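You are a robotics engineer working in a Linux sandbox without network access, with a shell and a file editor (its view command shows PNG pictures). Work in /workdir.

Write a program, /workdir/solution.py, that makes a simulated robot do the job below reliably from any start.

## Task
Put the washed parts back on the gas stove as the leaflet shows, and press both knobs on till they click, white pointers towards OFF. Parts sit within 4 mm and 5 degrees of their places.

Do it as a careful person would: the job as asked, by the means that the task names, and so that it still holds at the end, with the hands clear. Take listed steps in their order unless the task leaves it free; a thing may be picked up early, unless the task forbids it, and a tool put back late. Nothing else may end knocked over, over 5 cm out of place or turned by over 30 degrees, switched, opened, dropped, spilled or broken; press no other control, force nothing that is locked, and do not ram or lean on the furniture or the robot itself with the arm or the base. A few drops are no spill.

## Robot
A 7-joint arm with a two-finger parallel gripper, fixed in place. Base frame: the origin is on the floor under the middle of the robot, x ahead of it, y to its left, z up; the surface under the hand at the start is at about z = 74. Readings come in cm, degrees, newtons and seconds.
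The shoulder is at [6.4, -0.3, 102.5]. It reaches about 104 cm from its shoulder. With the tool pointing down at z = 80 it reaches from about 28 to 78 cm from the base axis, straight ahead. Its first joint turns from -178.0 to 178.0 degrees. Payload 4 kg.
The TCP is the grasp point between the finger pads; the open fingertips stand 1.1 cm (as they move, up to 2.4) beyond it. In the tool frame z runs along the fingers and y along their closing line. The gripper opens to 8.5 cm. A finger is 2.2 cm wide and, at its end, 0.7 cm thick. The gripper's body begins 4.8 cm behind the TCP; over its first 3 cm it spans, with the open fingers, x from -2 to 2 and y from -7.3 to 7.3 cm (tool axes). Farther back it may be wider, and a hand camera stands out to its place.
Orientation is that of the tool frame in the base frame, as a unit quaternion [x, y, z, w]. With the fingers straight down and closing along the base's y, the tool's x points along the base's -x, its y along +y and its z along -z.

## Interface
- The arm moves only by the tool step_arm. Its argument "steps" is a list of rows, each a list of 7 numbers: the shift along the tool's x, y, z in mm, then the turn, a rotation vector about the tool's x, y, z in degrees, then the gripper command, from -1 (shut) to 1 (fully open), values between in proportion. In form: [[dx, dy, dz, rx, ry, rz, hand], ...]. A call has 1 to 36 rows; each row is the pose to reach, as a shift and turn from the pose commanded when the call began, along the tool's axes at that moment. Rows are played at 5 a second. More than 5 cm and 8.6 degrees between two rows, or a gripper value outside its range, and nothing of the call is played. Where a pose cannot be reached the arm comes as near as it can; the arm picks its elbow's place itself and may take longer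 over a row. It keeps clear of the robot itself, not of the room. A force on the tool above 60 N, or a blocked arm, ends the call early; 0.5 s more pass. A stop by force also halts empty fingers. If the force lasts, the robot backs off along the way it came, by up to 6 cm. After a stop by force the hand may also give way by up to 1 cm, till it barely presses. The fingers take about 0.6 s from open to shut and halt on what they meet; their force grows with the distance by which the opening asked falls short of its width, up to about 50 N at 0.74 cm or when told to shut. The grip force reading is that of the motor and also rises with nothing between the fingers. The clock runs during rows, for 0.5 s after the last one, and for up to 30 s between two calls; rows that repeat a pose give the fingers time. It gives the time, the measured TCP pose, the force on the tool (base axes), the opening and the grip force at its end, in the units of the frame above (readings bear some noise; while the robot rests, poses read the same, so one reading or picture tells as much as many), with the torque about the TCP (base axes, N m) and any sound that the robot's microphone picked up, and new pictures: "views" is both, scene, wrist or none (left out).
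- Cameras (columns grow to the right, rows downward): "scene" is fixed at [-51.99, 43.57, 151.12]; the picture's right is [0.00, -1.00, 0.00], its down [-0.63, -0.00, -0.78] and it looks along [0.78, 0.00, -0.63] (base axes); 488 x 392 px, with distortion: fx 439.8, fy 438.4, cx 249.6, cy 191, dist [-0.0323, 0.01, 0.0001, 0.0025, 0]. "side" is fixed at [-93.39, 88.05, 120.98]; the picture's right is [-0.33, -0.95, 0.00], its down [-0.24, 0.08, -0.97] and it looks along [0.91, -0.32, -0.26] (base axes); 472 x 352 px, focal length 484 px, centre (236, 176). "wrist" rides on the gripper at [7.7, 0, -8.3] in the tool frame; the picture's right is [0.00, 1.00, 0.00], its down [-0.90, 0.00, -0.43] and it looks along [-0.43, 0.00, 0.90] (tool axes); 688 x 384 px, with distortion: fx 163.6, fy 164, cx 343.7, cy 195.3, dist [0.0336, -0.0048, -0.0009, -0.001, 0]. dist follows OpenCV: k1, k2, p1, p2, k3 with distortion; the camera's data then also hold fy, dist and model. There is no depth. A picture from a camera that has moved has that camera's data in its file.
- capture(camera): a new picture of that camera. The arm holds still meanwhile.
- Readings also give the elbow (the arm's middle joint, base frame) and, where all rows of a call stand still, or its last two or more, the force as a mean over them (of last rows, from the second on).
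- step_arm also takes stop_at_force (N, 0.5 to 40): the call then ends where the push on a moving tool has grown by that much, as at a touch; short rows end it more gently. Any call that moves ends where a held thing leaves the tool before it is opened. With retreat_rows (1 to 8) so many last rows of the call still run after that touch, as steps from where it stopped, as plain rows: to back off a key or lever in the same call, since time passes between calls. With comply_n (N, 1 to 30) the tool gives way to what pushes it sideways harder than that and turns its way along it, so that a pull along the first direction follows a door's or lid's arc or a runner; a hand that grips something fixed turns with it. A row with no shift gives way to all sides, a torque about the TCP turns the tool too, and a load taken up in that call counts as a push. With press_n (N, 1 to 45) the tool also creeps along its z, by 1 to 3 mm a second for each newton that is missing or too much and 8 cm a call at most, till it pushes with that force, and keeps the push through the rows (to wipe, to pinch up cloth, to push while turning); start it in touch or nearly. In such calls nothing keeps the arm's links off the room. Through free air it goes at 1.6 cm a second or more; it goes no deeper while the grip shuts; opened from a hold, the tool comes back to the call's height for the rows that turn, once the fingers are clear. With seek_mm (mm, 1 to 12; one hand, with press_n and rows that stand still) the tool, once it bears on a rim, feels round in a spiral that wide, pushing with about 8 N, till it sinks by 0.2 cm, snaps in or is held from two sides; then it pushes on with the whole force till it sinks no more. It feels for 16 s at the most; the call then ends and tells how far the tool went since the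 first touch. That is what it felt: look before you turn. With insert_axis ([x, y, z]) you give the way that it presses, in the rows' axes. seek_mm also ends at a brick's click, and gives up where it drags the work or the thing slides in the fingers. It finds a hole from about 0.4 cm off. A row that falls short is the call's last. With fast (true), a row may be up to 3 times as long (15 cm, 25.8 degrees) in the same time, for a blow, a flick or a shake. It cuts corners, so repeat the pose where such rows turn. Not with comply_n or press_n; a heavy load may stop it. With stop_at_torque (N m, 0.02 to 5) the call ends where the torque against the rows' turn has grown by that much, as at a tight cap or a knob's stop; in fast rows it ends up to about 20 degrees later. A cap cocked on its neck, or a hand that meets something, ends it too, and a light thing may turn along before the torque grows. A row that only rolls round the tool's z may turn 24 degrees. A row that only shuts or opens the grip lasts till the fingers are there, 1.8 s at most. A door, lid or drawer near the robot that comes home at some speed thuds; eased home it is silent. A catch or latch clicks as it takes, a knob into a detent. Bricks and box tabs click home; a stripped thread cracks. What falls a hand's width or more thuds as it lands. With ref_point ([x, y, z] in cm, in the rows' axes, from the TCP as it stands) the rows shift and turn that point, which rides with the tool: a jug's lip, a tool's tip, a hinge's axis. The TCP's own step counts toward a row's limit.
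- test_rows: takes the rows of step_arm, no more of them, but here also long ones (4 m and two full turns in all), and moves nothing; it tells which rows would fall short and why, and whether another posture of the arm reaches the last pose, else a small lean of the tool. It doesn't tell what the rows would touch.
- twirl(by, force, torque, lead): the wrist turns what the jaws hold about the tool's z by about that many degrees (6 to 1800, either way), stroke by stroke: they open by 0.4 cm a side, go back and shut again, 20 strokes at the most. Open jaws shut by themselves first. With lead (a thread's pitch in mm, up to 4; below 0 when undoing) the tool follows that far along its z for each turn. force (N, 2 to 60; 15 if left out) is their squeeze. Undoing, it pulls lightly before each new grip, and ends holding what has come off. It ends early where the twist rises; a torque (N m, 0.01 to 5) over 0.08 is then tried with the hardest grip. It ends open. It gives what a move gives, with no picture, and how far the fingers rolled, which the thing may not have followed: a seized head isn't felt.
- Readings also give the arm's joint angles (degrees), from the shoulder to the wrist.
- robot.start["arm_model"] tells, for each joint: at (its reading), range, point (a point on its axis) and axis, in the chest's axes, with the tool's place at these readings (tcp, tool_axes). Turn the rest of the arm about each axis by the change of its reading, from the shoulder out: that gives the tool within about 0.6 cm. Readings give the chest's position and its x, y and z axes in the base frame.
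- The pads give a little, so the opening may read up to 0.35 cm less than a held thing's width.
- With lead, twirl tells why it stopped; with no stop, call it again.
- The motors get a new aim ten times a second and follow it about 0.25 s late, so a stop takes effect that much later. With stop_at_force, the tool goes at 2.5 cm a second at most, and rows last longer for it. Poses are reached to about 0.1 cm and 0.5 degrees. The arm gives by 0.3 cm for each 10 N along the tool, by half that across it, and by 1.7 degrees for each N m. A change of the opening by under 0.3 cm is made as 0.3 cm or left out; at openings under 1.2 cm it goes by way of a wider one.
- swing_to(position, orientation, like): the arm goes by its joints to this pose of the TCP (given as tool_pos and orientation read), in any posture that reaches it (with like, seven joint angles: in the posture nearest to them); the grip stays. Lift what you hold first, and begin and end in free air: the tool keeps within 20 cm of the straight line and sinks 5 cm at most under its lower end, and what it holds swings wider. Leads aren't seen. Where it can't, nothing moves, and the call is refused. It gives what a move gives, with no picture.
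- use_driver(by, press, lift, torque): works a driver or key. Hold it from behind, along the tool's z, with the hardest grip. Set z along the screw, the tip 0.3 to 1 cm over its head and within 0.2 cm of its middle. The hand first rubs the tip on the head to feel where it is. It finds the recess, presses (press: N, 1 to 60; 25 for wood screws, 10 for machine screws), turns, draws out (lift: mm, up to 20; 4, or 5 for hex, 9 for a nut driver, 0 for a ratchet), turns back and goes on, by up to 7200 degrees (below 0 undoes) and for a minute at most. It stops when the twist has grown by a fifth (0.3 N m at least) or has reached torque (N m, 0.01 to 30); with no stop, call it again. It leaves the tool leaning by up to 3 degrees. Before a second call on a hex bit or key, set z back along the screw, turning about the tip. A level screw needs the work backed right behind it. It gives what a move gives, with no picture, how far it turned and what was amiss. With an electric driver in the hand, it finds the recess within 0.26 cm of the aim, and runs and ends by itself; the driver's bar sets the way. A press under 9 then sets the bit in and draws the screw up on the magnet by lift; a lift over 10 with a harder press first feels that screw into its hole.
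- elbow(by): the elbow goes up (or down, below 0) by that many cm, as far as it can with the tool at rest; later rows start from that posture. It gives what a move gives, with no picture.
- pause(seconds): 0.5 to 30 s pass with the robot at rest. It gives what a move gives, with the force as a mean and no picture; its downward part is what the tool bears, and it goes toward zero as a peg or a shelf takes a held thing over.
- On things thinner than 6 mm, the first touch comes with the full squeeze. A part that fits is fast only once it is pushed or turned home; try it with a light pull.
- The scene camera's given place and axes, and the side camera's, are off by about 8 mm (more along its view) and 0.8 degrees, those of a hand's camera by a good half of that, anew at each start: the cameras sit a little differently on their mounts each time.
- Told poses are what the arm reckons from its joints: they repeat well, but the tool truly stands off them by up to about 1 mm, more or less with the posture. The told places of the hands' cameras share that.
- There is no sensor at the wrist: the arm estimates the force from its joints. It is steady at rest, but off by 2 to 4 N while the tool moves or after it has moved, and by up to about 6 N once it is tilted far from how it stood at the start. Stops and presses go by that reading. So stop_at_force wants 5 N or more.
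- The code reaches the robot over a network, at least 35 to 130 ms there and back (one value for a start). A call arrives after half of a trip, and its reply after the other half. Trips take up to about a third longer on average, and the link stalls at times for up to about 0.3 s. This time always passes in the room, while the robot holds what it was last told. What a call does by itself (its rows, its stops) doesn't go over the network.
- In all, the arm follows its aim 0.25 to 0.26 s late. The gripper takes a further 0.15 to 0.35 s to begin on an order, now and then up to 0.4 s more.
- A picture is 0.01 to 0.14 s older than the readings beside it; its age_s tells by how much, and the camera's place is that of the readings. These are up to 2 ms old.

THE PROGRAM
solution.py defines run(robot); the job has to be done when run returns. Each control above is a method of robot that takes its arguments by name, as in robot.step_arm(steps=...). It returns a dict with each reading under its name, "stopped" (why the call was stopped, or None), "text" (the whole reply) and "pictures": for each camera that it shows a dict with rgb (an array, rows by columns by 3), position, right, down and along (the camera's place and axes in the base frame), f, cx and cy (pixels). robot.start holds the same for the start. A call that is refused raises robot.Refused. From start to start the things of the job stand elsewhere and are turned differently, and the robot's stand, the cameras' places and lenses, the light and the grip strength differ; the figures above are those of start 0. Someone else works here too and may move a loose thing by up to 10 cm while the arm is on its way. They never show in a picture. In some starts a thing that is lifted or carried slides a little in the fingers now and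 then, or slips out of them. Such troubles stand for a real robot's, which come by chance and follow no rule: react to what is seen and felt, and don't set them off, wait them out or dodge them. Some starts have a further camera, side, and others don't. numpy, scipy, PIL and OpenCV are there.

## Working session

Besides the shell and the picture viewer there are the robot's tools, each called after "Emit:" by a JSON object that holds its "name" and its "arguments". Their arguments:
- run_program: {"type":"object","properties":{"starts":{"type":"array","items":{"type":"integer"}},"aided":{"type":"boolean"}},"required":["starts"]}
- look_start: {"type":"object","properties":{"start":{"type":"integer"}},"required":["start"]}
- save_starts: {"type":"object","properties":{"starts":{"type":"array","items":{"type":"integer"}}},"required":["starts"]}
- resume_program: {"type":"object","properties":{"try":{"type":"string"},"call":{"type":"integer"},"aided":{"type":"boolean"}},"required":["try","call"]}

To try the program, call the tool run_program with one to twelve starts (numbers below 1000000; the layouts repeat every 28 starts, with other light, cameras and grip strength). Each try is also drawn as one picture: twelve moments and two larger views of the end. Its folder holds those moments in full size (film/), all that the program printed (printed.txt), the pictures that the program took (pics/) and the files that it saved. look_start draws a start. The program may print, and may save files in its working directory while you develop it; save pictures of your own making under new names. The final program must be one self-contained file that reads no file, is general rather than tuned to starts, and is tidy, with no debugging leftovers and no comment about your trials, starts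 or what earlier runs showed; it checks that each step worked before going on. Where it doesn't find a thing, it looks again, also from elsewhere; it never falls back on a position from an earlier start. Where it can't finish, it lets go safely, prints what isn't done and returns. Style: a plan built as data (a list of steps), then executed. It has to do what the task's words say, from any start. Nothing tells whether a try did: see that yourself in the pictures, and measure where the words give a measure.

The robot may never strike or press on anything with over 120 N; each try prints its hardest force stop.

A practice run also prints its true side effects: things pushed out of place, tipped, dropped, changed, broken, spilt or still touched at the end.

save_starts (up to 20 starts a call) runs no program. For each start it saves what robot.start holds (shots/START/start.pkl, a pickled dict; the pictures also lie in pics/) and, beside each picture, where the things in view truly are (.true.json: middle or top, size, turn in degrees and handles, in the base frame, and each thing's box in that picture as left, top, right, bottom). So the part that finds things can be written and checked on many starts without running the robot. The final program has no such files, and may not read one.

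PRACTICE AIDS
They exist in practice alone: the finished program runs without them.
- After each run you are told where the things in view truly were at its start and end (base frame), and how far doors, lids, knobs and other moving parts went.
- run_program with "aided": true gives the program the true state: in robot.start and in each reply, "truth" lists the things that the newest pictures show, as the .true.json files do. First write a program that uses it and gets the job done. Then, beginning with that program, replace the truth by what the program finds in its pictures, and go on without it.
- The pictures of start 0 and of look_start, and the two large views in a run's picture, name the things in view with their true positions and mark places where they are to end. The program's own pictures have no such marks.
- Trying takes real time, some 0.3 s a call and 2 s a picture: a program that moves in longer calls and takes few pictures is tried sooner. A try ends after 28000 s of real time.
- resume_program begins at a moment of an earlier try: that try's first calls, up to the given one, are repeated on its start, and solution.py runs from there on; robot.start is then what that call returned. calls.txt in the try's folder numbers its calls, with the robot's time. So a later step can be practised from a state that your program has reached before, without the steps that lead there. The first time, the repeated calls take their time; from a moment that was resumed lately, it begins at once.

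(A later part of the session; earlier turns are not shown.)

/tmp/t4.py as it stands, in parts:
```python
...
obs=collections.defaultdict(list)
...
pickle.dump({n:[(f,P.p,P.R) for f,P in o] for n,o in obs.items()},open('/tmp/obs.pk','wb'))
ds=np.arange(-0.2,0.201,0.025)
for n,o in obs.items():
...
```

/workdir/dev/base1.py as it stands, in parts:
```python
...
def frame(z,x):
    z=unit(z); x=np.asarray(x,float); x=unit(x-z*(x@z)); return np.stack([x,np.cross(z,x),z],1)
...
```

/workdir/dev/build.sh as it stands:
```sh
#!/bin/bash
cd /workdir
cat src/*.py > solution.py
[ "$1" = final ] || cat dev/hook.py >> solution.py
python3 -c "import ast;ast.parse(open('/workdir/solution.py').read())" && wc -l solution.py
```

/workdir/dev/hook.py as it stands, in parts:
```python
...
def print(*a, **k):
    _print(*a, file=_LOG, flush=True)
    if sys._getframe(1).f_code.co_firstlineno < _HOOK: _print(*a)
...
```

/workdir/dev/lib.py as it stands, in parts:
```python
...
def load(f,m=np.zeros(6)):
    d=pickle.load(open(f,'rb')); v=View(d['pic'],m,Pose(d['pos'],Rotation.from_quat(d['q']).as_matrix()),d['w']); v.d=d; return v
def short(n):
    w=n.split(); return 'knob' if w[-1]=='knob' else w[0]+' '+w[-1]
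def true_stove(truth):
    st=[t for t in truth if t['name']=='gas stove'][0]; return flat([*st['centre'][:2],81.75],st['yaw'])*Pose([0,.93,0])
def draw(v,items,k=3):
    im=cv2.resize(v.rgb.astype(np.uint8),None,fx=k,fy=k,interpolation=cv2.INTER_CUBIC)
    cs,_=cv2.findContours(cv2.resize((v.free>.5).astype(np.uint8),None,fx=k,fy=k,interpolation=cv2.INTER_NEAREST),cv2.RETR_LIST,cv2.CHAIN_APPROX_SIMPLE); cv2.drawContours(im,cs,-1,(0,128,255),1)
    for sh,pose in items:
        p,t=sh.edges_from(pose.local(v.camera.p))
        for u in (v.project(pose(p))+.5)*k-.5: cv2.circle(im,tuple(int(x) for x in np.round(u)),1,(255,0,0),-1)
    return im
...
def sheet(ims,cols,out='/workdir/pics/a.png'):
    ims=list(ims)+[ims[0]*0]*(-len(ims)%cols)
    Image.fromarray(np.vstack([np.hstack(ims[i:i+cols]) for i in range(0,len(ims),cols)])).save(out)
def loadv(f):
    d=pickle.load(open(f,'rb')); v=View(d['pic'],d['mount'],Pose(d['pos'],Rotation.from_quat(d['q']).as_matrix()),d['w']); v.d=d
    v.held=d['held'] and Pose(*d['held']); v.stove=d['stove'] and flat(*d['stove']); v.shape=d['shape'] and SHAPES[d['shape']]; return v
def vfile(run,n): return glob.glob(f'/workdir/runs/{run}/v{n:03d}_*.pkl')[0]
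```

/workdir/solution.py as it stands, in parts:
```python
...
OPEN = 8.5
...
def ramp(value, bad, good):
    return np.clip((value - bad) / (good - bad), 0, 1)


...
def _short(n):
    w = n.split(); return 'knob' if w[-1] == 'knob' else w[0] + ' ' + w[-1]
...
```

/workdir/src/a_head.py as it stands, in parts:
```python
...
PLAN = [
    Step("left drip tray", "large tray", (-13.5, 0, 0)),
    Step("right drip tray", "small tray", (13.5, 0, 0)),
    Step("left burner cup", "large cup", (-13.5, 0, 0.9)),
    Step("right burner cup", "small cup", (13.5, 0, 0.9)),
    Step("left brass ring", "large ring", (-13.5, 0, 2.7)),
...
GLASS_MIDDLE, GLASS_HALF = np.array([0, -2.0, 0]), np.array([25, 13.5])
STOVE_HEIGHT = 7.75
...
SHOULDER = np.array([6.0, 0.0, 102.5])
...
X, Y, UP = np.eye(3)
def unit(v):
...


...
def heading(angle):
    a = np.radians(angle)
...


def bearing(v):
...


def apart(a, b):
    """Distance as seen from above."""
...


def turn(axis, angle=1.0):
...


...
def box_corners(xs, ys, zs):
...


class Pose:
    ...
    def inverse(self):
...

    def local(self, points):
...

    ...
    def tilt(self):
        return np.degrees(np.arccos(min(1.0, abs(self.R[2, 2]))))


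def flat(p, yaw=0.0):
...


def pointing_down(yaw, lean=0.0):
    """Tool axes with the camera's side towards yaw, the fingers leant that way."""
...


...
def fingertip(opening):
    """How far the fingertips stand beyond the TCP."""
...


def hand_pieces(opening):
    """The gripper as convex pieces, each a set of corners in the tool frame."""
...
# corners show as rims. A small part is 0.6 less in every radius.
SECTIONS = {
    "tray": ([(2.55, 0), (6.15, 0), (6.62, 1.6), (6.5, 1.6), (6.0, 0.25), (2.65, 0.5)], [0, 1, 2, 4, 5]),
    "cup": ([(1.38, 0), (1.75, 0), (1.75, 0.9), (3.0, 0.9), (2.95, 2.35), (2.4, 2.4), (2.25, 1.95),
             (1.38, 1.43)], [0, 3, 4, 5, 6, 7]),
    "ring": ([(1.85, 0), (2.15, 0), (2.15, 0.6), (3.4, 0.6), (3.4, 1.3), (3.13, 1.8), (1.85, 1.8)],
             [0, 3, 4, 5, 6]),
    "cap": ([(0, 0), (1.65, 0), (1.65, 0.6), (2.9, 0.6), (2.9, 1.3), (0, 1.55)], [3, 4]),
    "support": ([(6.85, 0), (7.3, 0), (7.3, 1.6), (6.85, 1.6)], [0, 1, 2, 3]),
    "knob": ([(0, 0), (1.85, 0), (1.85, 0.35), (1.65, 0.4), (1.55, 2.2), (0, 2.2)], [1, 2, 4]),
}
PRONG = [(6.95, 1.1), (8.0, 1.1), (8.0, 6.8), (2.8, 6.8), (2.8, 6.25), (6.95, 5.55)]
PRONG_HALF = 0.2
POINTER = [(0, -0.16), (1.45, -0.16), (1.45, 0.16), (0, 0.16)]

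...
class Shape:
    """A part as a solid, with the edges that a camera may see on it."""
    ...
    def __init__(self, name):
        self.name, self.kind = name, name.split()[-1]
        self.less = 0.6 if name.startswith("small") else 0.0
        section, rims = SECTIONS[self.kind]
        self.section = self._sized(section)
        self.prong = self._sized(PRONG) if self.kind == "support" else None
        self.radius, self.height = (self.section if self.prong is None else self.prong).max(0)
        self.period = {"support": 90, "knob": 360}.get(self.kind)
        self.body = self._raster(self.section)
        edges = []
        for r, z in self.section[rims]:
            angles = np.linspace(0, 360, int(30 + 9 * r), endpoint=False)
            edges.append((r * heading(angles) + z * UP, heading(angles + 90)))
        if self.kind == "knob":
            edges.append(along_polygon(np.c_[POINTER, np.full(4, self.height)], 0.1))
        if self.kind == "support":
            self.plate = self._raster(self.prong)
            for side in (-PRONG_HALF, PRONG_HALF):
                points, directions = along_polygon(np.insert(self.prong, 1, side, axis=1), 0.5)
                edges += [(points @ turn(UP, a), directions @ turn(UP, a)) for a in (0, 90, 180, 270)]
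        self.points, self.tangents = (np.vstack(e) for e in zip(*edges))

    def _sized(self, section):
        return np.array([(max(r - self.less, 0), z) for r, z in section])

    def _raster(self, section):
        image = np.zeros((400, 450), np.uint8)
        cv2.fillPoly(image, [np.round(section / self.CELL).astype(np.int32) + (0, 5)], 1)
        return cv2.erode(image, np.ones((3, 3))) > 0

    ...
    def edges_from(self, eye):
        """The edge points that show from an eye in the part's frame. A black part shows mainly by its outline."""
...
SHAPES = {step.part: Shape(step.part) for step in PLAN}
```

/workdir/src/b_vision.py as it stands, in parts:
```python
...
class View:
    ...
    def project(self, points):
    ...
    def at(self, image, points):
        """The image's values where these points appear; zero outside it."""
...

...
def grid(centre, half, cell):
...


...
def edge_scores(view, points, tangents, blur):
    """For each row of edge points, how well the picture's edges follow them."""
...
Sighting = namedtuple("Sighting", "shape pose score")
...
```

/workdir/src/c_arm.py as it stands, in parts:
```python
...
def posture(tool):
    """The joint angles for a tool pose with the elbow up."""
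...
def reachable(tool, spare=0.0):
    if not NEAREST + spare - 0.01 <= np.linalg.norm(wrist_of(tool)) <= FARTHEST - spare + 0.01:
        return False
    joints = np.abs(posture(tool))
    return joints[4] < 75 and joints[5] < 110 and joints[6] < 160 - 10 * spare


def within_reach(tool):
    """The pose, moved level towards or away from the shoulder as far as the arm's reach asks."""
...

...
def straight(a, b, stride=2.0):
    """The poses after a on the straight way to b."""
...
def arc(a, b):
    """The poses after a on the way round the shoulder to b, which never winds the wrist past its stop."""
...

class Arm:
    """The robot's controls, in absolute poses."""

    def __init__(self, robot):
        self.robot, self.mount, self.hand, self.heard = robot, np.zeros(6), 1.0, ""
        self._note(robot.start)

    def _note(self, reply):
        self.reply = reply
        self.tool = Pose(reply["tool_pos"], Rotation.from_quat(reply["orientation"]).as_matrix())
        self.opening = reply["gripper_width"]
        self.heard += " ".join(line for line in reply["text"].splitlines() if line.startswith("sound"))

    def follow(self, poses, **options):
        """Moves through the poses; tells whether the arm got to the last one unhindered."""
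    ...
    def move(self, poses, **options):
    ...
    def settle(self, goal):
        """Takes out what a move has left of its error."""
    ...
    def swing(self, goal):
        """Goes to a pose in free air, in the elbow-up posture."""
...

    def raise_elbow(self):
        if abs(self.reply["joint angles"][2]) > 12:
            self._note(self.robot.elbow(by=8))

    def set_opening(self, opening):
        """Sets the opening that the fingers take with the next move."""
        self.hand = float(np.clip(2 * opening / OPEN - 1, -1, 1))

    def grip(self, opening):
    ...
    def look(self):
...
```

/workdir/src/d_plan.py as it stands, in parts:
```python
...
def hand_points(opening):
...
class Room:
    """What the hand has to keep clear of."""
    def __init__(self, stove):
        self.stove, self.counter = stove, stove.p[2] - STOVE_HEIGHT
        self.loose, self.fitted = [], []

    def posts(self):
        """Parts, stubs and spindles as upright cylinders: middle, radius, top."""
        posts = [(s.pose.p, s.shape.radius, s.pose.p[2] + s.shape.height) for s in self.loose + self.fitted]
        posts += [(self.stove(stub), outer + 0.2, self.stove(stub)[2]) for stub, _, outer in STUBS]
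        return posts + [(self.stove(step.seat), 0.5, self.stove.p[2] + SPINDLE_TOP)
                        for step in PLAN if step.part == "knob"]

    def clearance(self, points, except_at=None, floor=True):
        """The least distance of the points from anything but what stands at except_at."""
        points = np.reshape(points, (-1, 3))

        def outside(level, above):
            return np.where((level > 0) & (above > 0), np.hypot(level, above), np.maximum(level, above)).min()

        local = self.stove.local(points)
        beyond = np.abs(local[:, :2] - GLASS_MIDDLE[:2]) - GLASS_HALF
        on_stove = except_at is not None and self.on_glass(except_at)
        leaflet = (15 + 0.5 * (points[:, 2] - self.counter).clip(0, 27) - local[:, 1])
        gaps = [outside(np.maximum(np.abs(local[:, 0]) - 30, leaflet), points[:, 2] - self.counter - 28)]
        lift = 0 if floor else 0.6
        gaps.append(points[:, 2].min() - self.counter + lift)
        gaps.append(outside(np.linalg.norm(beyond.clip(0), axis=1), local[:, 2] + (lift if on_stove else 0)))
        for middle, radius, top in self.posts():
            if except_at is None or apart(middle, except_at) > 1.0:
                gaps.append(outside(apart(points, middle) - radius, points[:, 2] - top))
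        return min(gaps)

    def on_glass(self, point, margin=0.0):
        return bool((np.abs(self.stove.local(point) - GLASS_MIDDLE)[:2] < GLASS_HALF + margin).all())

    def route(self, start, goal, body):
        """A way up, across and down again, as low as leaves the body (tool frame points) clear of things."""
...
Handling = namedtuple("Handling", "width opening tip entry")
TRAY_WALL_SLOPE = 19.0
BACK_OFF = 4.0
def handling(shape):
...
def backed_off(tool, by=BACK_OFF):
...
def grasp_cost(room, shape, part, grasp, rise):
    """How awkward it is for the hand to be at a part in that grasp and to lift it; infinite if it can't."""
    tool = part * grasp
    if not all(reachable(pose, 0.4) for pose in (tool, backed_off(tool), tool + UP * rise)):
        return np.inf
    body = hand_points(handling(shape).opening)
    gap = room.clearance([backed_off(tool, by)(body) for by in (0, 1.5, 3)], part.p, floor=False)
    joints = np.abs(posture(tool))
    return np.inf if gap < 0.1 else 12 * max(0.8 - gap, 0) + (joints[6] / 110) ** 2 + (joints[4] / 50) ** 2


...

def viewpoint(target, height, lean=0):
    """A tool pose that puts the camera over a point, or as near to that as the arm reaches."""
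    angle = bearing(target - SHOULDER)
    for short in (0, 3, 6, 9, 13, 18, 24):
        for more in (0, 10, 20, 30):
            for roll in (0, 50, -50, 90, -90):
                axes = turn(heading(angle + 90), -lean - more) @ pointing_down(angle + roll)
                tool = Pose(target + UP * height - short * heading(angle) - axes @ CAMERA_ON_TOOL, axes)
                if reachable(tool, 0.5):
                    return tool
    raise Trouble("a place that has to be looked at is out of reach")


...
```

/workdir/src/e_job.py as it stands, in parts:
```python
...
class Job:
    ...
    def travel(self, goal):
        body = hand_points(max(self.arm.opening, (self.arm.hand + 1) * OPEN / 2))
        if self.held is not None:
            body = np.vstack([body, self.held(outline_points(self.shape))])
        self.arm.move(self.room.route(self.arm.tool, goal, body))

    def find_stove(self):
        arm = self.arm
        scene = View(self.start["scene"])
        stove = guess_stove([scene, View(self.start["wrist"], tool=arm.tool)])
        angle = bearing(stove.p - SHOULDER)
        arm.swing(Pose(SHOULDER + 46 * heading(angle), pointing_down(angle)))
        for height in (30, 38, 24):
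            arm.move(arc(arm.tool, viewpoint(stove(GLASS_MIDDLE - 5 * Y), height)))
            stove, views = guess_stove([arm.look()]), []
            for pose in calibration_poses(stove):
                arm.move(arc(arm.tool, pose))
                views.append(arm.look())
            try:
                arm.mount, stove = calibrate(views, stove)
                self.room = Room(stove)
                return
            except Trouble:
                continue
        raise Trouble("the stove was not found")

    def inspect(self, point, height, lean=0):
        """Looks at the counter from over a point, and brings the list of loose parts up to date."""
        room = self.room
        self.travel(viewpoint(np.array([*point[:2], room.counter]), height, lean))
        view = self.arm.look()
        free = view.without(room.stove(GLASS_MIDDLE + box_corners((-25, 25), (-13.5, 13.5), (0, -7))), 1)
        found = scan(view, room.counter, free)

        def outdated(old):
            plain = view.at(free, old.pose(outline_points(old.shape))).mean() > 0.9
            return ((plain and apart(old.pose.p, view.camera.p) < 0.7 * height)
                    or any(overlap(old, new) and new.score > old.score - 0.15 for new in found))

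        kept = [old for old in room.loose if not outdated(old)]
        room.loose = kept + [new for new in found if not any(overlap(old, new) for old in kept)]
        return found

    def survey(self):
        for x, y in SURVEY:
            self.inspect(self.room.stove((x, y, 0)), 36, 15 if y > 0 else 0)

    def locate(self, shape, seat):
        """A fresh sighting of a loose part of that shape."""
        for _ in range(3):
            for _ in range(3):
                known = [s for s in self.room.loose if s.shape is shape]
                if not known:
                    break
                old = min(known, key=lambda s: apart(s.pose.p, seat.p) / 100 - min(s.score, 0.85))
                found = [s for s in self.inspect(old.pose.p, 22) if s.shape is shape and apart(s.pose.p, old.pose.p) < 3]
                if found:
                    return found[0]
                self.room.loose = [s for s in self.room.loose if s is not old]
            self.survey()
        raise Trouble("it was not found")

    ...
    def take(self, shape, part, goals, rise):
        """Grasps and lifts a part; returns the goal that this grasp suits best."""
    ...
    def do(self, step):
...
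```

View /workdir/pics/a.png

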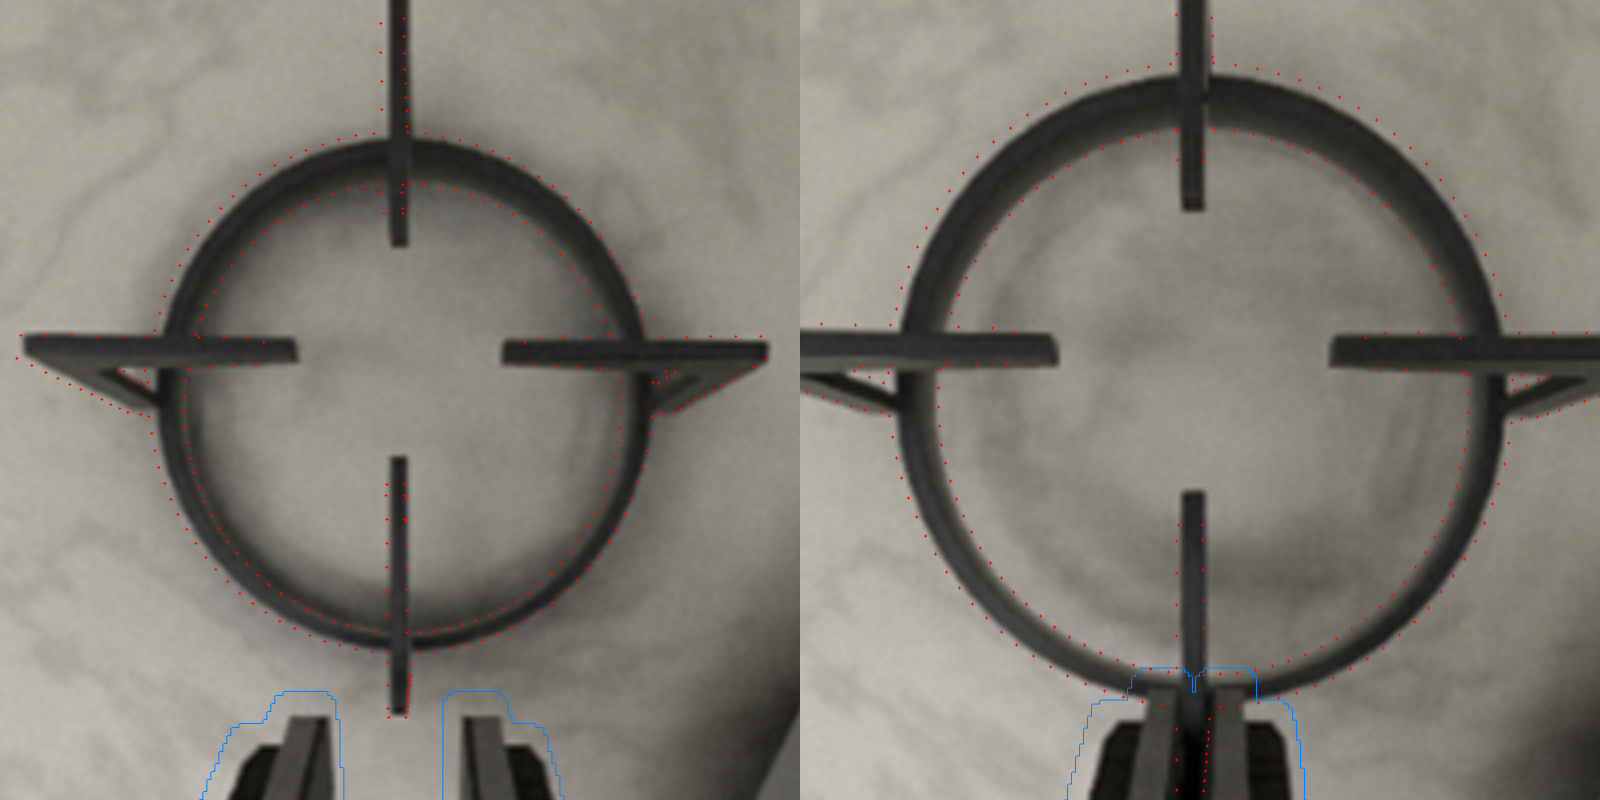

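```bash
cd /workdir && cat > dev/slides.py <<'EOF'
exec(open('/workdir/dev/lib.py').read())
for run in sys.argv[1:]:
  for r in sorted(glob.glob(f'runs/{run}*')):
    prev=None; out=[]
    for f in sorted(glob.glob(r+'/v*.pkl')):
        if 'measure_held' not in f: prev=None; continue
        d=pickle.load(open(f,'rb')); T=Pose(d['pos'],Rotation.from_quat(d['q']).as_matrix())
        ts=[t for t in d['truth'] if short(t['name'])==d['shape']]
        if not ts: continue
        t=min(ts,key=lambda t:np.linalg.norm(T.p-t['centre'])); c=T.local(t['centre'])
        if prev is None:
            prev=Pose(*d['held'])(UP*SHAPES[d['shape']].height/2)
        if np.linalg.norm(c-prev)>0.22: out.append(f"{f.split('/')[-1][:4]} {d['shape']} {c-prev} tilt {t['tilt']}")
        prev=c
    print(r,out)
EOF
python3 dev/slides.py 008 009
```

```text
runs/008_start4 ['v023 large tray [ 0.11 -0.05 -0.24] tilt 2']
runs/009_start0 ['v023 large tray [ 0.23  0.24 -0.3 ] tilt 2', 'v028 small tray [ 0.    0.11 -0.28] tilt 3']
runs/009_start1 ['v023 large tray [-0.15  0.03 -0.4 ] tilt 2', 'v028 small tray [-0.06  0.08 -0.34] tilt 3']
runs/009_start2 ['v023 large tray [-0.09  0.01 -0.28] tilt 2', 'v028 small tray [-0.03 -0.03 -0.37] tilt 3']
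runs/009_start3 ['v023 large tray [ 0.02  0.18 -0.27] tilt 2', 'v028 small tray [-0.02 -0.2  -0.31] tilt 2', 'v029 small tray [0.02 0.08 0.33] tilt 2']
runs/009_start5 ['v023 large tray [-0.13 -0.11 -0.17] tilt 1', 'v028 small tray [-0.05 -0.03 -0.25] tilt 2']
runs/009_start6 ['v023 large tray [-0.14  0.02 -0.37] tilt 3', 'v036 small tray [-0.07  0.05 -0.37] tilt 3']
```

```bash
cd /workdir && python3 - <<'EOF'
s=open('src/a_head.py').read()
a=s.index('SECTIONS = {'); b=s.index('PRONG_HALF =')
s=s[:a]+'''SECTIONS = {
    "tray": ([(2.62, 0), (5.98, 0), (6.56, 1.55), (6.42, 1.58), (5.93, 0.25), (2.62, 0.4)], [0, 1, 2, 4, 5]),
    "cup": ([(1.4, 0), (1.72, 0), (1.72, 0.9), (2.95, 0.9), (2.95, 2.4), (2.4, 2.4), (2.3, 1.95),
             (1.38, 1.43)], [0, 3, 4, 5, 6, 7]),
    "ring": ([(1.86, 0), (2.15, 0), (2.15, 0.6), (3.38, 0.6), (3.4, 1.2), (3.1, 1.8), (1.86, 1.8)],
             [0, 3, 4, 5, 6]),
    "cap": ([(0, 0), (1.65, 0), (1.65, 0.6), (2.85, 0.6), (2.87, 1.45), (0, 1.6)], [3, 4]),
    "support": ([(7.05, 0), (7.25, 0), (7.25, 1.25), (6.85, 1.25), (6.8, 0.5)], [0, 1, 2, 3, 4]),
    "knob": ([(0, 0), (1.8, 0), (1.8, 0.2), (1.65, 0.35), (1.58, 2.1), (1.48, 2.2), (0, 2.2)], [1, 2, 4]),
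}
PRONG = [(7.0, 1.0), (7.95, 1.0), (7.95, 6.8), (2.8, 6.8), (2.8, 6.25), (7.0, 5.55)]
'''+s[b:]
s=s.replace("POINTER = [(0, -0.16), (1.45, -0.16), (1.45, 0.16), (0, 0.16)]","POINTER = [(0.05, -0.17), (1.47, -0.17), (1.47, 0.17), (0.05, 0.17)]")
open('src/a_head.py','w').write(s)
EOF
sed -i 's/ds=np.arange(-0.2,0.201,0.025)/ds=np.arange(-0.16,0.161,0.02)/' /tmp/t4.py
cat >> /tmp/t4.py <<'EOF'
# prong sides and pointer
def total(n,vs):
    sh=Shape(n); tot=0
    for v,P in vs:
        p,t=sh.edges_from(P.local(v.camera.p)); m=v.at(v.free,P(p))>0.9
        r=np.hypot(p[:,0],p[:,1])
        m&=(np.minimum(abs(p[:,0]),abs(p[:,1]))<0.25)&(p[:,2]>(2.15 if n=='knob' else 0.5))
        if m.sum(): tot+=edge_scores(v,P(p[m]),t[m]@P.R.T,0.7)
    return tot/len(vs)
from scipy.optimize import minimize
vs=[(loadv(f),P) for f,P in obs['large support'][::3]]
def f(x):
    global PRONG,PRONG_HALF
    PRONG=[(x[0],x[1]),(x[2],x[1]),(x[7],6.8),(x[3],6.8),(x[3],x[4]),(x[0],x[5])]; PRONG_HALF=x[6]; return -total('large support',vs)
x=np.array([7,1,7.95,2.8,6.25,5.55,.2,7.95]); print(f(x))
for it in range(2):
    for i in range(8):
        c=[x+np.eye(8)[i]*d*(0.3 if i==6 else 1) for d in (-.2,-.1,-.05,0,.05,.1,.2)]; x=min(c,key=f)
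print(x,f(x))
vs=[(loadv(f),P) for f,P in obs['knob'][::2]]
def g(x):
    global POINTER
    POINTER=[(x[0],-x[2]),(x[1],-x[2]),(x[1],x[2]),(x[0],x[2])]; return -total('knob',vs)
x=np.array([.05,1.47,.17]); print(g(x))
for it in range(2):
    for i in range(3):
        c=[x+np.eye(3)[i]*d for d in (-.08,-.04,-.02,0,.02,.04,.08)]; x=min(c,key=g)
print(x,g(x))
EOF
time python3 /tmp/t4.py
```

```text
large tray 14 (2.62,0.00)->(2.70,-0.10) 0.49>0.52 n575; (5.98,0.00)->(5.88,0.16) 0.50>0.67 n115; (6.56,1.55)->(6.54,1.51) 0.53>0.55 n1153; (5.93,0.25)->(5.95,0.25) 0.57>0.57 n960; (2.62,0.40)->(2.66,0.42) 0.42>0.44 n742
knob 51 (1.80,0.00)->(1.78,-0.00) 0.66>0.67 n694; (1.80,0.20)->(1.82,0.10) 0.65>0.66 n1453; (1.58,2.10)->(1.60,2.10) 0.49>0.50 n1960
small tray 18 (2.02,0.00)->(2.04,-0.02) 0.47>0.48 n656; (5.38,0.00)->(5.36,0.16) 0.55>0.61 n122; (5.96,1.55)->(5.88,1.57) 0.50>0.56 n1380; (5.33,0.25)->(5.31,0.31) 0.65>0.65 n1157; (2.02,0.40)->(1.94,0.24) 0.35>0.40 n852
large cup 21 (1.40,0.00)->(1.46,-0.02) 0.55>0.60 n566; (2.95,0.90)->(2.95,0.96) 0.36>0.37 n284; (2.95,2.40)->(2.91,2.46) 0.45>0.47 n1046; (2.40,2.40)->(2.40,2.42) 0.57>0.57 n1034; (2.30,1.95)->(2.46,2.11) 0.36>0.43 n873; (1.38,1.43)->(1.38,1.43) 0.66>0.66 n882
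small cup 29 (0.80,0.00)->(0.82,-0.00) 0.53>0.53 n522; (2.35,0.90)->(2.35,0.94) 0.43>0.44 n428; (2.35,2.40)->(2.33,2.42) 0.44>0.44 n1339; (1.80,2.40)->(1.78,2.42) 0.57>0.57 n1320; (1.70,1.95)->(1.70,1.79) 0.32>0.43 n982; (0.78,1.43)->(0.76,1.43) 0.68>0.68 n1073
small ring 31 (1.26,0.00)->(1.34,-0.16) 0.47>0.49 n685; (2.78,0.60)->(2.76,0.54) 0.53>0.53 n478; (2.80,1.20)->(2.82,1.04) 0.54>0.56 n1259; (2.50,1.80)->(2.50,1.80) 0.64>0.64 n1556; (1.26,1.80)->(1.26,1.82) 0.66>0.66 n1271
large ring 37 (1.86,0.00)->(1.94,-0.16) 0.52>0.54 n1022; (3.38,0.60)->(3.38,0.64) 0.55>0.56 n574; (3.40,1.20)->(3.42,1.04) 0.54>0.57 n1512; (3.10,1.80)->(3.10,1.82) 0.61>0.61 n1999; (1.86,1.80)->(1.86,1.80) 0.63>0.63 n1702
small cap 30 (2.25,0.60)->(2.23,0.58) 0.54>0.54 n479; (2.27,1.45)->(2.27,1.47) 0.62>0.62 n1406
large cap 27 (2.85,0.60)->(2.83,0.62) 0.51>0.52 n423; (2.87,1.45)->(2.87,1.45) 0.64>0.64 n1401
large support 36 (7.05,0.00)->(6.89,0.04) 0.44>0.59 n236; (7.25,0.00)->(7.41,-0.16) 0.21>0.31 n43; (7.25,1.25)->(7.25,1.29) 0.70>0.71 n3070; (6.85,1.25)->(6.79,1.39) 0.56>0.75 n26; (6.80,0.50)->(6.88,0.34) 0.51>0.53 n2806
small support 23 (6.45,0.00)->(6.29,0.14) 0.61>0.70 n175; (6.65,0.00)->(6.55,-0.16) 0.58>0.64 n62; (6.65,1.25)->(6.65,1.33) 0.66>0.68 n1730; (6.25,1.25)->(6.15,1.33) 0.37>0.62 n46; (6.20,0.50)->(6.34,0.34) 0.39>0.45 n1564
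-0.5984323425429637
[7.15 1.15 8.05 2.4  6.15 5.5  0.18 7.55] -0.6405132166045128
-0.5631235848032325
[0.11 1.43 0.19] -0.6069434708410394
real	0m37.008s
user	0m33.797s
sys	0m3.096s
```

```bash
cd /workdir && python3 - <<'EOF'
s=open('src/a_head.py').read()
s=s.replace("[(2.62, 0), (5.98, 0), (6.56, 1.55), (6.42, 1.58), (5.93, 0.25), (2.62, 0.4)]","[(2.64, 0), (5.92, 0), (6.52, 1.55), (6.38, 1.58), (5.93, 0.27), (2.62, 0.35)]")
s=s.replace("(2.3, 1.95),","(2.3, 1.8),").replace('"cup": ([(1.4, 0)','"cup": ([(1.43, 0)')
s=s.replace("(3.4, 1.2), (3.1, 1.8)","(3.4, 1.05), (3.1, 1.8)").replace('"ring": ([(1.86, 0)','"ring": ([(1.9, 0)')
s=s.replace("[(7.05, 0), (7.25, 0), (7.25, 1.25), (6.85, 1.25), (6.8, 0.5)], [0, 1, 2, 3, 4]","[(6.98, 0), (7.25, 0), (7.25, 1.3), (6.8, 1.3)], [0, 1, 2, 3]")
s=s.replace("(1.8, 0.2), (1.65, 0.35), (1.58, 2.1)","(1.8, 0.15), (1.65, 0.35), (1.6, 2.1)")
s=s.replace("[(0.05, -0.17), (1.47, -0.17), (1.47, 0.17), (0.05, 0.17)]","[(0.1, -0.19), (1.43, -0.19), (1.43, 0.19), (0.1, 0.19)]")
s=s.replace("PRONG = [(7.0, 1.0), (7.95, 1.0), (7.95, 6.8), (2.8, 6.8), (2.8, 6.25), (7.0, 5.55)]","PRONG = [(7.15, 1.15), (8.05, 1.15), (7.6, 6.8), (2.4, 6.8), (2.4, 6.15), (7.0, 5.5)]")
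open('src/a_head.py','w').write(s)
EOF
cat > /tmp/t6.py <<'EOF'
exec(open('/workdir/dev/lib.py').read())
obs={n:[(f,Pose(p,R)) for f,p,R in o] for n,o in pickle.load(open('/tmp/obs.pk','rb')).items()}
def total(n,vs):
    sh=Shape(n); tot=0
    for v,P in vs:
        p,t=sh.edges_from(P.local(v.camera.p)); m=v.at(v.free,P(p))>0.9
        m&=(np.minimum(abs(p[:,0]),abs(p[:,1]))<0.25)&(p[:,2]>0.1)
        if m.sum(): tot+=edge_scores(v,P(p[m]),t[m]@P.R.T,0.7)
    return tot/len(vs)
P0=np.array(PRONG).ravel(); ims=[]
for n,k in (('large support',3),('small support',2)):
    vs=[(loadv(f),P) for f,P in obs[n][::k]]
    def f(x):
        global PRONG
        PRONG=[tuple(p) for p in x.reshape(-1,2)]; return -total(n,vs)
    x=P0.copy(); print(f(x))
    for it in range(2):
        for i in range(12):
            if i in (5,7): continue
            x=min([x+np.eye(12)[i]*d for d in (-.25,-.1,0,.1,.25)],key=f)
    print(n,x,f(x)); sh=Shape(n)
    print([t['size'] for t in vs[0][0].d['truth'] if 'supp' in t['name']])
v=loadv(vfile('009_start3',62)) 
for run in ('009_start3','008_start4'):
    f=[f for f in sorted(glob.glob(f'runs/{run}/v*take.pkl')) ][-4]; v=loadv(f)
    t=[t for t in v.d['truth'] if short(t['name'])=='large support'][0]; sh=SHAPES['large support']; P=flat(np.array(t['centre'])-UP*3.4,t['yaw'])
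    im=draw(v,[(sh,P)],4); u=v.project(P(UP*4))*4
    ims.append(cv2.getRectSubPix(im,(800,500),(float(u[0]),float(u[1]))))
sheet(ims,2)
EOF
time python3 /tmp/t6.py
```

```text
-0.6346294327670648
large support [6.9  1.15 8.05 1.3  7.5  6.8  2.65 6.8  2.3  6.25 7.25 5.4 ] -0.6526396099836856
[[16.0, 16.0, 6.8], [14.8, 14.8, 6.8]]
-0.479616472197443
small support [7.15 1.15 7.95 1.65 7.7  6.8  2.9  6.8  2.9  6.3  7.1  5.85] -0.5609448168242731
[[16.0, 16.0, 6.8], [14.8, 14.8, 6.8]]
real	0m23.354s
user	0m23.148s
sys	0m0.165s
```

View /workdir/pics/a.png

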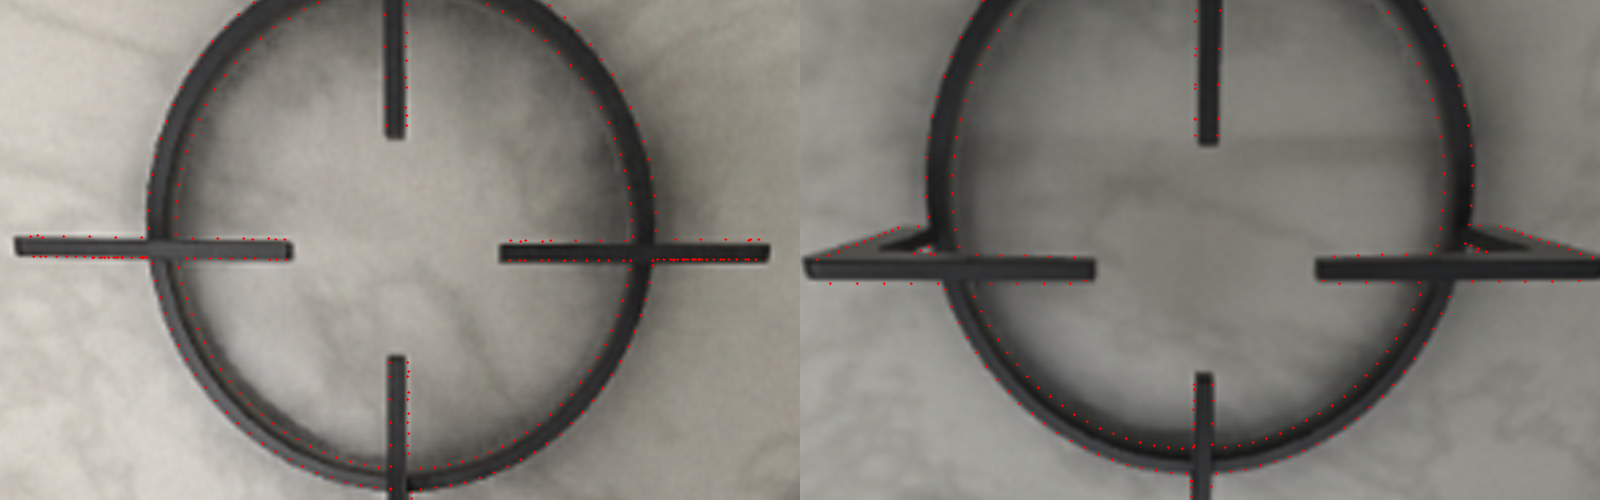

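```bash
cd /workdir && python3 - <<'EOF'
s=open('src/a_head.py').read()
s=s.replace("PRONG = [(7.15, 1.15), (8.05, 1.15), (7.6, 6.8), (2.4, 6.8), (2.4, 6.15), (7.0, 5.5)]","PRONG = [(7.1, 1.15), (8.0, 1.15), (7.88, 6.8), (2.8, 6.8), (2.8, 6.25), (7.05, 5.65)]")
s=s.replace("return np.degrees(np.arccos(min(1.0, abs(self.R[2, 2]))))","return np.degrees(np.arccos(np.clip(self.R[2, 2], -1, 1)))")
s=s.replace("""        self.points, self.tangents = (np.vstack(e) for e in zip(*edges))

""","""        self.points, self.tangents = (np.vstack(e) for e in zip(*edges))
        self.middle = UP * self.height / 2

    def resting(self, axes, spot):
        \"\"\"The pose in which the part, turned that way, touches a level floor with its middle over spot.\"\"\"
        offset = axes @ self.middle
        return Pose(spot - [offset[0], offset[1], (self.points @ axes[2]).min()], axes)

""")
open('src/a_head.py','w').write(s)

s=open('src/c_arm.py').read()
s=s.replace("return joints[4] < 75 and joints[5] < 110","return joints[4] < 100 and joints[5] < 110")
s=s.replace('''class Arm:
''','''def smooth(poses):
    """Whether the arm can pass through the poses without its wrist flipping over or meeting a stop."""
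    joints = np.array([posture(pose) for pose in poses])
    return np.abs(np.diff(joints, axis=0)).max() < 25 and (np.abs(joints[:, 5:]) < (115, 168)).all()


class Arm:
''')
s=s.replace('''        self.heard += " ".join(line for line in reply["text"].splitlines() if line.startswith("sound"))
''','''        self.heard += str(reply.get("heard", ""))
''')
open('src/c_arm.py','w').write(s)

s=open('src/d_plan.py').read()
s=s.replace('''        self.loose, self.fitted = [], []

''','''        self.loose, self.fitted = [], []
        self.top = stove(GLASS_MIDDLE + box_corners((-25, 25), (-13.5, 13.5), (0,)))[:, :2]

    def extend_top(self):
        """Where a part lies, there is counter."""
        rims = [s.pose.p + s.shape.radius * heading(np.arange(0, 360, 45)) for s in self.loose if s.score > 0.8]
        self.top = cv2.convexHull(np.vstack([self.top] + [rim[:, :2] for rim in rims]).astype(np.float32))[:, 0]

    def free_spots(self, radius, except_at):
        """Places on the counter with room for a part of that radius, the roomiest first."""
        spots = []
        for spot in self.stove(grid(-STOVE_HEIGHT * UP, 60, 3.0)).reshape(-1, 3):
            inside = cv2.pointPolygonTest(self.top.astype(np.float32), tuple(spot[:2]), True)
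            if inside > radius and spot[2] < self.stove.p[2] and 35 < apart(spot, SHOULDER) < 80:
                space = min([inside + 1, np.linalg.norm(self.beyond_glass(spot))]
                            + [apart(spot, p) - r for p, r, _ in self.posts() if apart(p, except_at) > 1])
                spots.append((space, spot))
        return [spot for space, spot in sorted(spots, key=lambda s: -s[0]) if space > radius + 2][:30]

''')
s=s.replace('''        local = self.stove.local(points)
        beyond = np.abs(local[:, :2] - GLASS_MIDDLE[:2]) - GLASS_HALF
''','''        local = self.stove.local(points)
''')
s=s.replace("np.linalg.norm(beyond.clip(0), axis=1)","np.linalg.norm(self.beyond_glass(points), axis=1)")
s=s.replace('''    def on_glass(self, point, margin=0.0):
        return bool((np.abs(self.stove.local(point) - GLASS_MIDDLE)[:2] < GLASS_HALF + margin).all())
''','''    def beyond_glass(self, points):
        return (np.abs(self.stove.local(points) - GLASS_MIDDLE)[..., :2] - GLASS_HALF).clip(0)

    def on_glass(self, point):
        return not self.beyond_glass(point).any()
''')
s=s.replace('''def viewpoint(''','''# A part on its edge falls upright from under the first tilt, and stays on its side at the second.
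BALANCE = {"tray": (70, None), "cup": (70, None), "ring": (75, None), "cap": (75, None),
           "support": (40, None), "knob": (40, 96)}


def pinches(shape):
    """Where a part can be pinched from any side: the place and the closing line, in its frame."""
    across = heading(np.arange(0, 360, 10))
    waist = {"cup": 1.65, "ring": 0.9, "cap": 1.0, "knob": 1.25}[shape.kind]
    return [(waist * UP, line) for line in across]


def leaning_grasps(shape, part):
    """The grasps of a part in any attitude, as (lean, tool pose in the part's frame)."""
    h, floor = handling(shape), part(shape.points)[:, 2].min()
    fingers = np.vstack(hand_pieces(h.width)[1::3])
    for place, line in pinches(shape):
        y = part.R @ line
        if abs(y[2]) < 0.3:
            x = unit(np.cross(y, -UP))
            for lean in range(-50, 66, 5):
                axes = np.c_[x, y, np.cross(x, y)] @ turn(Y, lean)
                tool = Pose(part(place) + (0.7 - fingertip(h.width)) * axes[:, 2], axes)
                lift = max(floor + 0.2 - tool(fingers)[:, 2].min(), 0)
                if lift < 1.1:
                    yield lean, part.inverse() * (tool + UP * lift)


def choose_turn(room, shape, part):
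    """A grasp, and a pose on the counter, that bring a fallen part nearer to upright; or None."""
    (topple, side), picks = BALANCE[shape.kind], {}
    for lean, grasp in leaning_grasps(shape, part):
        cost = grasp_cost(room, shape, part, grasp, 2.5)
        if cost < 12:
            picks.setdefault(lean, []).append((cost + abs(lean) / 40, grasp))
    body, options = hand_points(handling(shape).opening), []
    for cost, grasp in (pick for group in picks.values() for pick in sorted(group, key=lambda g: g[0])[:4]):
        for lean in range(-60, 71, 5):
            rest = shape.resting(pointing_down(0, lean) @ grasp.R.T, np.zeros(3))
            if (rest * grasp)(body)[:, 2].min() < 0.3:
                continue
            if rest.tilt <= topple + 1:
                options.append((cost + abs(lean) / 40 + rest.tilt / 8, grasp, rest))
            elif side and part.tilt > side + 30 and abs(rest.tilt - side) < 3:
                options.append((cost + abs(lean) / 40 + 20, grasp, rest))
            elif abs(rest.tilt - part.tilt) < 3:
                options.append((cost + abs(lean) / 40 + 40, grasp, rest))
    spots = room.free_spots(shape.radius + 1, part.p)
    for _, grasp, rest in sorted(options, key=lambda option: option[0]):
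        for spot in spots:
            goals = [flat(spot, bearing(spot - SHOULDER) + yaw) * rest for yaw in range(0, 360, 20)]
            goals = [goal for goal in goals if reachable(goal * grasp, 0.4)]
            for goal in sorted(goals, key=lambda g: np.abs(posture(g * grasp))[[4, 6]] @ (2, 1))[:4]:
                if (grasp_cost(room, shape, goal, grasp, 3) < 8
                        and smooth(arc(part * grasp + UP * 6, goal * grasp + UP * 6))):
                    return grasp, goal
    return None


def viewpoint(''')
open('src/d_plan.py','w').write(s)
EOF
cat > /tmp/t7.py <<'EOF'
exec(open('/workdir/dev/lib.py').read())
import json
def layout(s):
    tr=json.load(open(glob.glob(f'shots/{s}/pics/*scene*.true.json')[0])); tr=tr if isinstance(tr,list) else tr['things']
    room=Room(true_stove(tr))
    room.loose=[Sighting(SHAPES[short(t['name'])],flat([*t['centre'][:2],74],t['yaw']),1) for t in tr if short(t['name']) in SHAPES]
    room.extend_top(); return room
if __name__=='__main__':
  for s in (0,4,6,13):
    room=layout(s)
    for step in PLAN:
        sh=SHAPES[step.part]; me=[x for x in room.loose if x.shape is sh]
        if not me: continue
        me=me[0]; room.loose.remove(me)
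        if sh.kind not in('tray','support') and step.part not in ('large cup','small ring','large cap'):
            part=sh.resting(turn(X,180),me.pose.p); out=[]
            for k in range(3):
                t=time.time(); c=choose_turn(room,sh,part)
                if c is None: out.append('NONE'); break
                g,goal=c; out.append(f"[{part.tilt:.0f}->{goal.tilt:.0f} r{apart(part.p,SHOULDER):.0f} {posture(part*g)[4:].round()} -> {room.stove.local(goal.p)[:2].round()} {posture(goal*g)[4:].round()} {time.time()-t:.0f}s]")
                if goal.tilt<=BALANCE[sh.kind][0]+1: break
                part=goal
            print(s,step.part,*out,flush=True)
        room.fitted.append(Sighting(sh,room.stove*flat(step.seat),1))
EOF
time python3 /tmp/t7.py
```

```text
0 small cup [180->65 r40 [29. 74. 24.] -> [ 40. -10.] [-65.  93. 124.] 1s]
0 large ring [180->70 r48 [-53. -70. -16.] -> [ 37. -15.] [-41.  95. -51.] 2s]
0 small cap [180->70 r45 [-23.  90. -24.] -> [ 37. -12.] [-60.  86. 133.] 1s]
0 knob [180->95 r79 [ 14. -36.  -6.] -> [38.  2.] [ 16.  39. 145.] 4s] [95->35 r77 [ -7.  66. -17.] -> [40. -9.] [-65.  93. 124.] 0s]
0 knob [180->95 r68 [-22. -62.   1.] -> [40. -7.] [-21.  72. -84.] 8s] [95->10 r70 [24. 66. 59.] -> [42. -9.] [-61.  91. 120.] 0s]
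4 small cup [180->65 r35 [61. 48.  9.] -> [ 37. -22.] [-48.  99. 147.] 1s]
4 large ring [180->65 r34 [-26.  69. -17.] -> [ 37. -21.] [-48.  99. 146.] 1s]
4 small cap [180->70 r38 [-11.  88. -11.] -> [ 37. -21.] [-46.  95. 146.] 1s]
4 knob [180->95 r71 [  7. -59.  -1.] -> [-37. -18.] [ 6. 79. 14.] 1s] [95->10 r54 [ 16. -49.  15.] -> [ 36. -21.] [18. 98. 25.] 1s]
4 knob [180->95 r65 [ 14. -58.  -1.] -> [ 36. -20.] [13. 76. 26.] 7s] [95->10 r51 [ 49. -38.  10.] -> [ 36. -21.] [-28.  91. -33.] 1s]
6 small cup [180->65 r37 [28. 71. 20.] -> [ 37. -13.] [-62.  86. 143.] 1s]
6 large ring [180->65 r41 [42. 62. 25.] -> [ 37. -12.] [-63.  86. 143.] 1s]
6 small cap [180->70 r33 [-18.  75. -13.] -> [-33. -22.] [  60.   87. -130.] 1s]
6 knob [180->95 r74 [ -8. -53.   2.] -> [ 22. -26.] [ -6.  58. -11.] 1s] [95->15 r41 [ 46.  -8. 117.] -> [-36.  -6.] [-41. -46.  16.] 1s]
6 knob [180->95 r66 [ -8. -67.  -0.] -> [ 25. -26.] [ -6.  59. -12.] 2s] [95->10 r41 [ 13. -15. 149.] -> [36. -6.] [-61.  86. 132.] 0s]
13 small cup [180->65 r28 [20. 67. 11.] -> [ 37. -18.] [-48.  99. 147.] 1s]
13 large ring [180->65 r37 [-54.  52. -16.] -> [ 37. -18.] [-48.  99. 147.] 1s]
13 small cap [180->70 r41 [-51.  56. -22.] -> [ 37. -18.] [-46.  95. 147.] 1s]
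13 knob [180->95 r76 [ -5. -50.   2.] -> [ 37. -17.] [ -6.  73. -14.] 1s] [95->10 r51 [-33. -49.  -4.] -> [ 36. -12.] [-35.  76. -44.] 1s]
13 knob [180->95 r66 [  7. -67.   0.] -> [ 36. -17.] [ 6. 73. 14.] 2s] [95->10 r51 [ 33. -49.   4.] -> [-36. -21.] [35. 81. 48.] 1s]
real	0m47.389s
user	0m47.117s
sys	0m0.087s
```

```bash
cd /workdir && python3 - <<'EOF'
s=open('src/d_plan.py').read()
s=s.replace("""    return np.inf if gap < 0.1 else 12 * max(0.8 - gap, 0) + (joints[6] / 110) ** 2 + (joints[4] / 50) ** 2
""","""    strain = (joints[4] / 50) ** 2 + 2 * ramp(joints[5], 25, 10) + (joints[6] / 110) ** 2
    return np.inf if gap < 0.1 else 12 * max(0.8 - gap, 0) + strain
""")
s=s.replace("TRAY_WALL_SLOPE = 19.0","TRAY_WALL_SLOPE = 21.0")
open('src/d_plan.py','w').write(s)
s=open('src/c_arm.py').read()
s=s.replace('''    def raise_elbow(self):
        if abs(self.reply["joint angles"][2]) > 12:
            self._note(self.robot.elbow(by=8))
''','''    def raise_elbow(self):
        if abs(self.reply["joint angles"][2]) > 15:
            self._note(self.robot.elbow(by=10))

    def contorted(self):
        """Whether the joints have strayed far from the posture that moves are planned for."""
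        return np.abs(np.array(self.reply["joint angles"]) - posture(self.tool)).max() > 60
''')
open('src/c_arm.py','w').write(s)
s=open('src/e_job.py').read()
s=s.replace('''        self.arm.move(self.room.route(self.arm.tool, goal, body))
''','''        poses = self.room.route(arm.tool, goal, body)
        if smooth([arm.tool] + poses) and not arm.contorted():
            arm.move(poses)
        else:
            above, beyond = (within_reach(pose + UP * max(self.room.counter + 28 - pose.p[2], 0))
                             for pose in (arm.tool, goal))
            arm.line(above)
            arm.swing(beyond)
            arm.line(goal)
''').replace('''        body = hand_points(max(self.arm.opening, (self.arm.hand + 1) * OPEN / 2))
''','''        arm = self.arm
        body = hand_points(max(arm.opening, (arm.hand + 1) * OPEN / 2))
''')
s=s.replace('''        view = self.arm.look()
        free = view''','''        self.arm.raise_elbow()
        view = self.arm.look()
        free = view''')
s=s.replace('''            self.inspect(self.room.stove((x, y, 0)), 36, 15 if y > 0 else 0)
''','''            self.inspect(self.room.stove((x, y, 0)), 36, 15 if y > 0 else 0)
        self.room.extend_top()
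''')
s=s.replace("self.inspect(old.pose.p, 22)","self.inspect(old.pose.p, 18 + 1.5 * shape.radius)")
open('src/e_job.py','w').write(s)
EOF
cat > dev/exp_flip.py <<'EOF'

def _t(name, near):
    ts=[t for t in _TRUTH[0] if _short(t['name'])==name]
    return min(ts,key=lambda t:np.linalg.norm(near-t['centre'])) if ts else None
def flip(job, shape, part):
    arm, room, h = job.arm, job.room, handling(shape)
    c = choose_turn(room, shape, part)
    if c is None: print('no turn'); return None
    grasp, goal = c
    print('turn', shape.name, round(part.tilt), round(goal.tilt), posture(part*grasp).round(), posture(goal*grasp).round())
    arm.set_opening(h.opening)
    job.travel(backed_off(part*grasp)); arm.settle(backed_off(part*grasp)); arm.look()
    print('  joints', arm.reply['joint angles'])
    arm.follow(straight(arm.tool, part*grasp, 0.5)+[part*grasp], stop_at_force=9)
    arm.grip(0); job.shape, job.held = shape, arm.tool.inverse()*part
    room.loose = [s for s in room.loose if apart(s.pose.p, part.p) > 2]
    arm.line(arm.tool+2.5*UP); arm.look()
    job.travel((goal+UP*1.5)*job.held.inverse()); arm.look()
    print('  joints', arm.reply['joint angles'])
    arm.follow(straight(arm.tool, (goal+UP*-0.6)*job.held.inverse(), 0.15), stop_at_force=6); arm.look()
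    arm.grip(min(8.5, h.width+3)); job.held=None
    arm.line(backed_off(arm.tool, 6))
    return goal
def photos(job, shape, p):
    p=np.array([p[0],p[1],job.room.counter]); a=bearing(p-SHOULDER)
    job.travel(viewpoint(p, 24)); job.arm.look()
    t=_t(shape.name,p); print('  now', t and (t['centre'], t['tilt']), 'from', p)
    if t is None: return None
    p=np.array([*t['centre'][:2],job.room.counter])
    for d in (heading(a+90)*7, heading(a)*6, heading(a-90)*7):
        job.travel(viewpoint(p+d, 18)); job.arm.look()
    return t
def run(robot):
    job = Job(robot); job.find_stove(); job.survey()
    for step in PLAN[:2]: job.do(step)
    for name in ('large cup','small cup','large ring','small ring','large cap','small cap','knob'):
      try:
        shape=SHAPES[name]; part=job.locate(shape, job.room.stove).pose
        zc=pinches(shape)[0][0][2]
        part=part*Pose((0,0,2*zc),turn(X,180))
        for k in range(4 if name=='knob' else 2):
            goal=flip(job,shape,part)
            if goal is None: break
            t=photos(job,shape,goal(shape.middle))
            if t is None: break
            spot=np.array([*t['centre'][:2],job.room.counter])
            if t['tilt']>170: part=shape.resting(turn(X,180),spot)
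            elif t['tilt']<5: job.room.loose.append(Sighting(shape,flat(spot),1)); break
            else: part=shape.resting(goal.R if k==0 or k==2 else goal.R,spot)
      except Trouble as e:
        print('trouble',e); job.arm.grip(8.5); job.held=None
EOF
dev/build.sh && cat dev/exp_flip.py >> solution.py
```

```text
1158 solution.py
```

Emit:
{"name": "run_program", "arguments": {"starts": [4], "aided": true}}

```text
start 4: the program crashed; ended at 587 s after 319 calls; force stops 0; side effects: stove knob large is still touched; picture: runs/010_start4/film.png
truly, at the start (base frame, cm): gas stove middle [61.8, 1.6, 78.8], turned -89.0 degrees; large drip tray middle [38.2, -38.8, 74.8], turned -89.0 degrees; large burner cup middle [38.4, 5.1, 75.2], turned -76.0 degrees; large brass burner ring middle [37.2, -12.6, 74.9], turned -101.0 degrees; large burner cap middle [38.2, 30.0, 74.8], turned 114.0 degrees; large pan support middle [67.2, 42.1, 77.4], turned 91.0 degrees; small drip tray middle [39.1, 43.7, 74.8], turned 166.0 degrees; small burner cup middle [40.4, -2.9, 75.2], turned -95.0 degrees; small brass burner ring middle [37.4, 17.5, 74.9], turned -105.0 degrees; small burner cap middle [37.6, -21.5, 74.8], turned -136.0 degrees; small pan support middle [64.4, -41.7, 77.4], turned 108.0 degrees; stove knob middle [54.9, 50.9, 75.1], turned 91.0 degrees; stove knob middle [49.9, -48.6, 75.1], turned -68.0 degrees
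truly, at the end (base frame, cm): 
right drip tray: it is no longer where it was seen
Traceback (most recent call last):
  File "solution.py", line 1200, in run
    goal=flip(job,shape,part)
  File "solution.py", line 1176, in flip
    job.travel((goal+UP*1.5)*job.held.inverse()); arm.look()
    ~~~~~~~~~~^^^^^^^^^^^^^^^^^^^^^^^^^^^^^^^^^^
  File "solution.py", line 953, in travel
    arm.swing(beyond)
    ~~~~~~~~~^^^^^^^^
  File "solution.py", line 654, in swing
    self._note(self.robot.swing_to(position=goal.p.tolist(), like=posture(goal).tolist(),
               ~~~~~~~~~~~~~~~~~~~^^^^^^^^^^^^^^^^^^^^^^^^^^^^^^^^^^^^^^^^^^^^^^^^^^^^^^^
Refused: it found no way there; nothing moved
```

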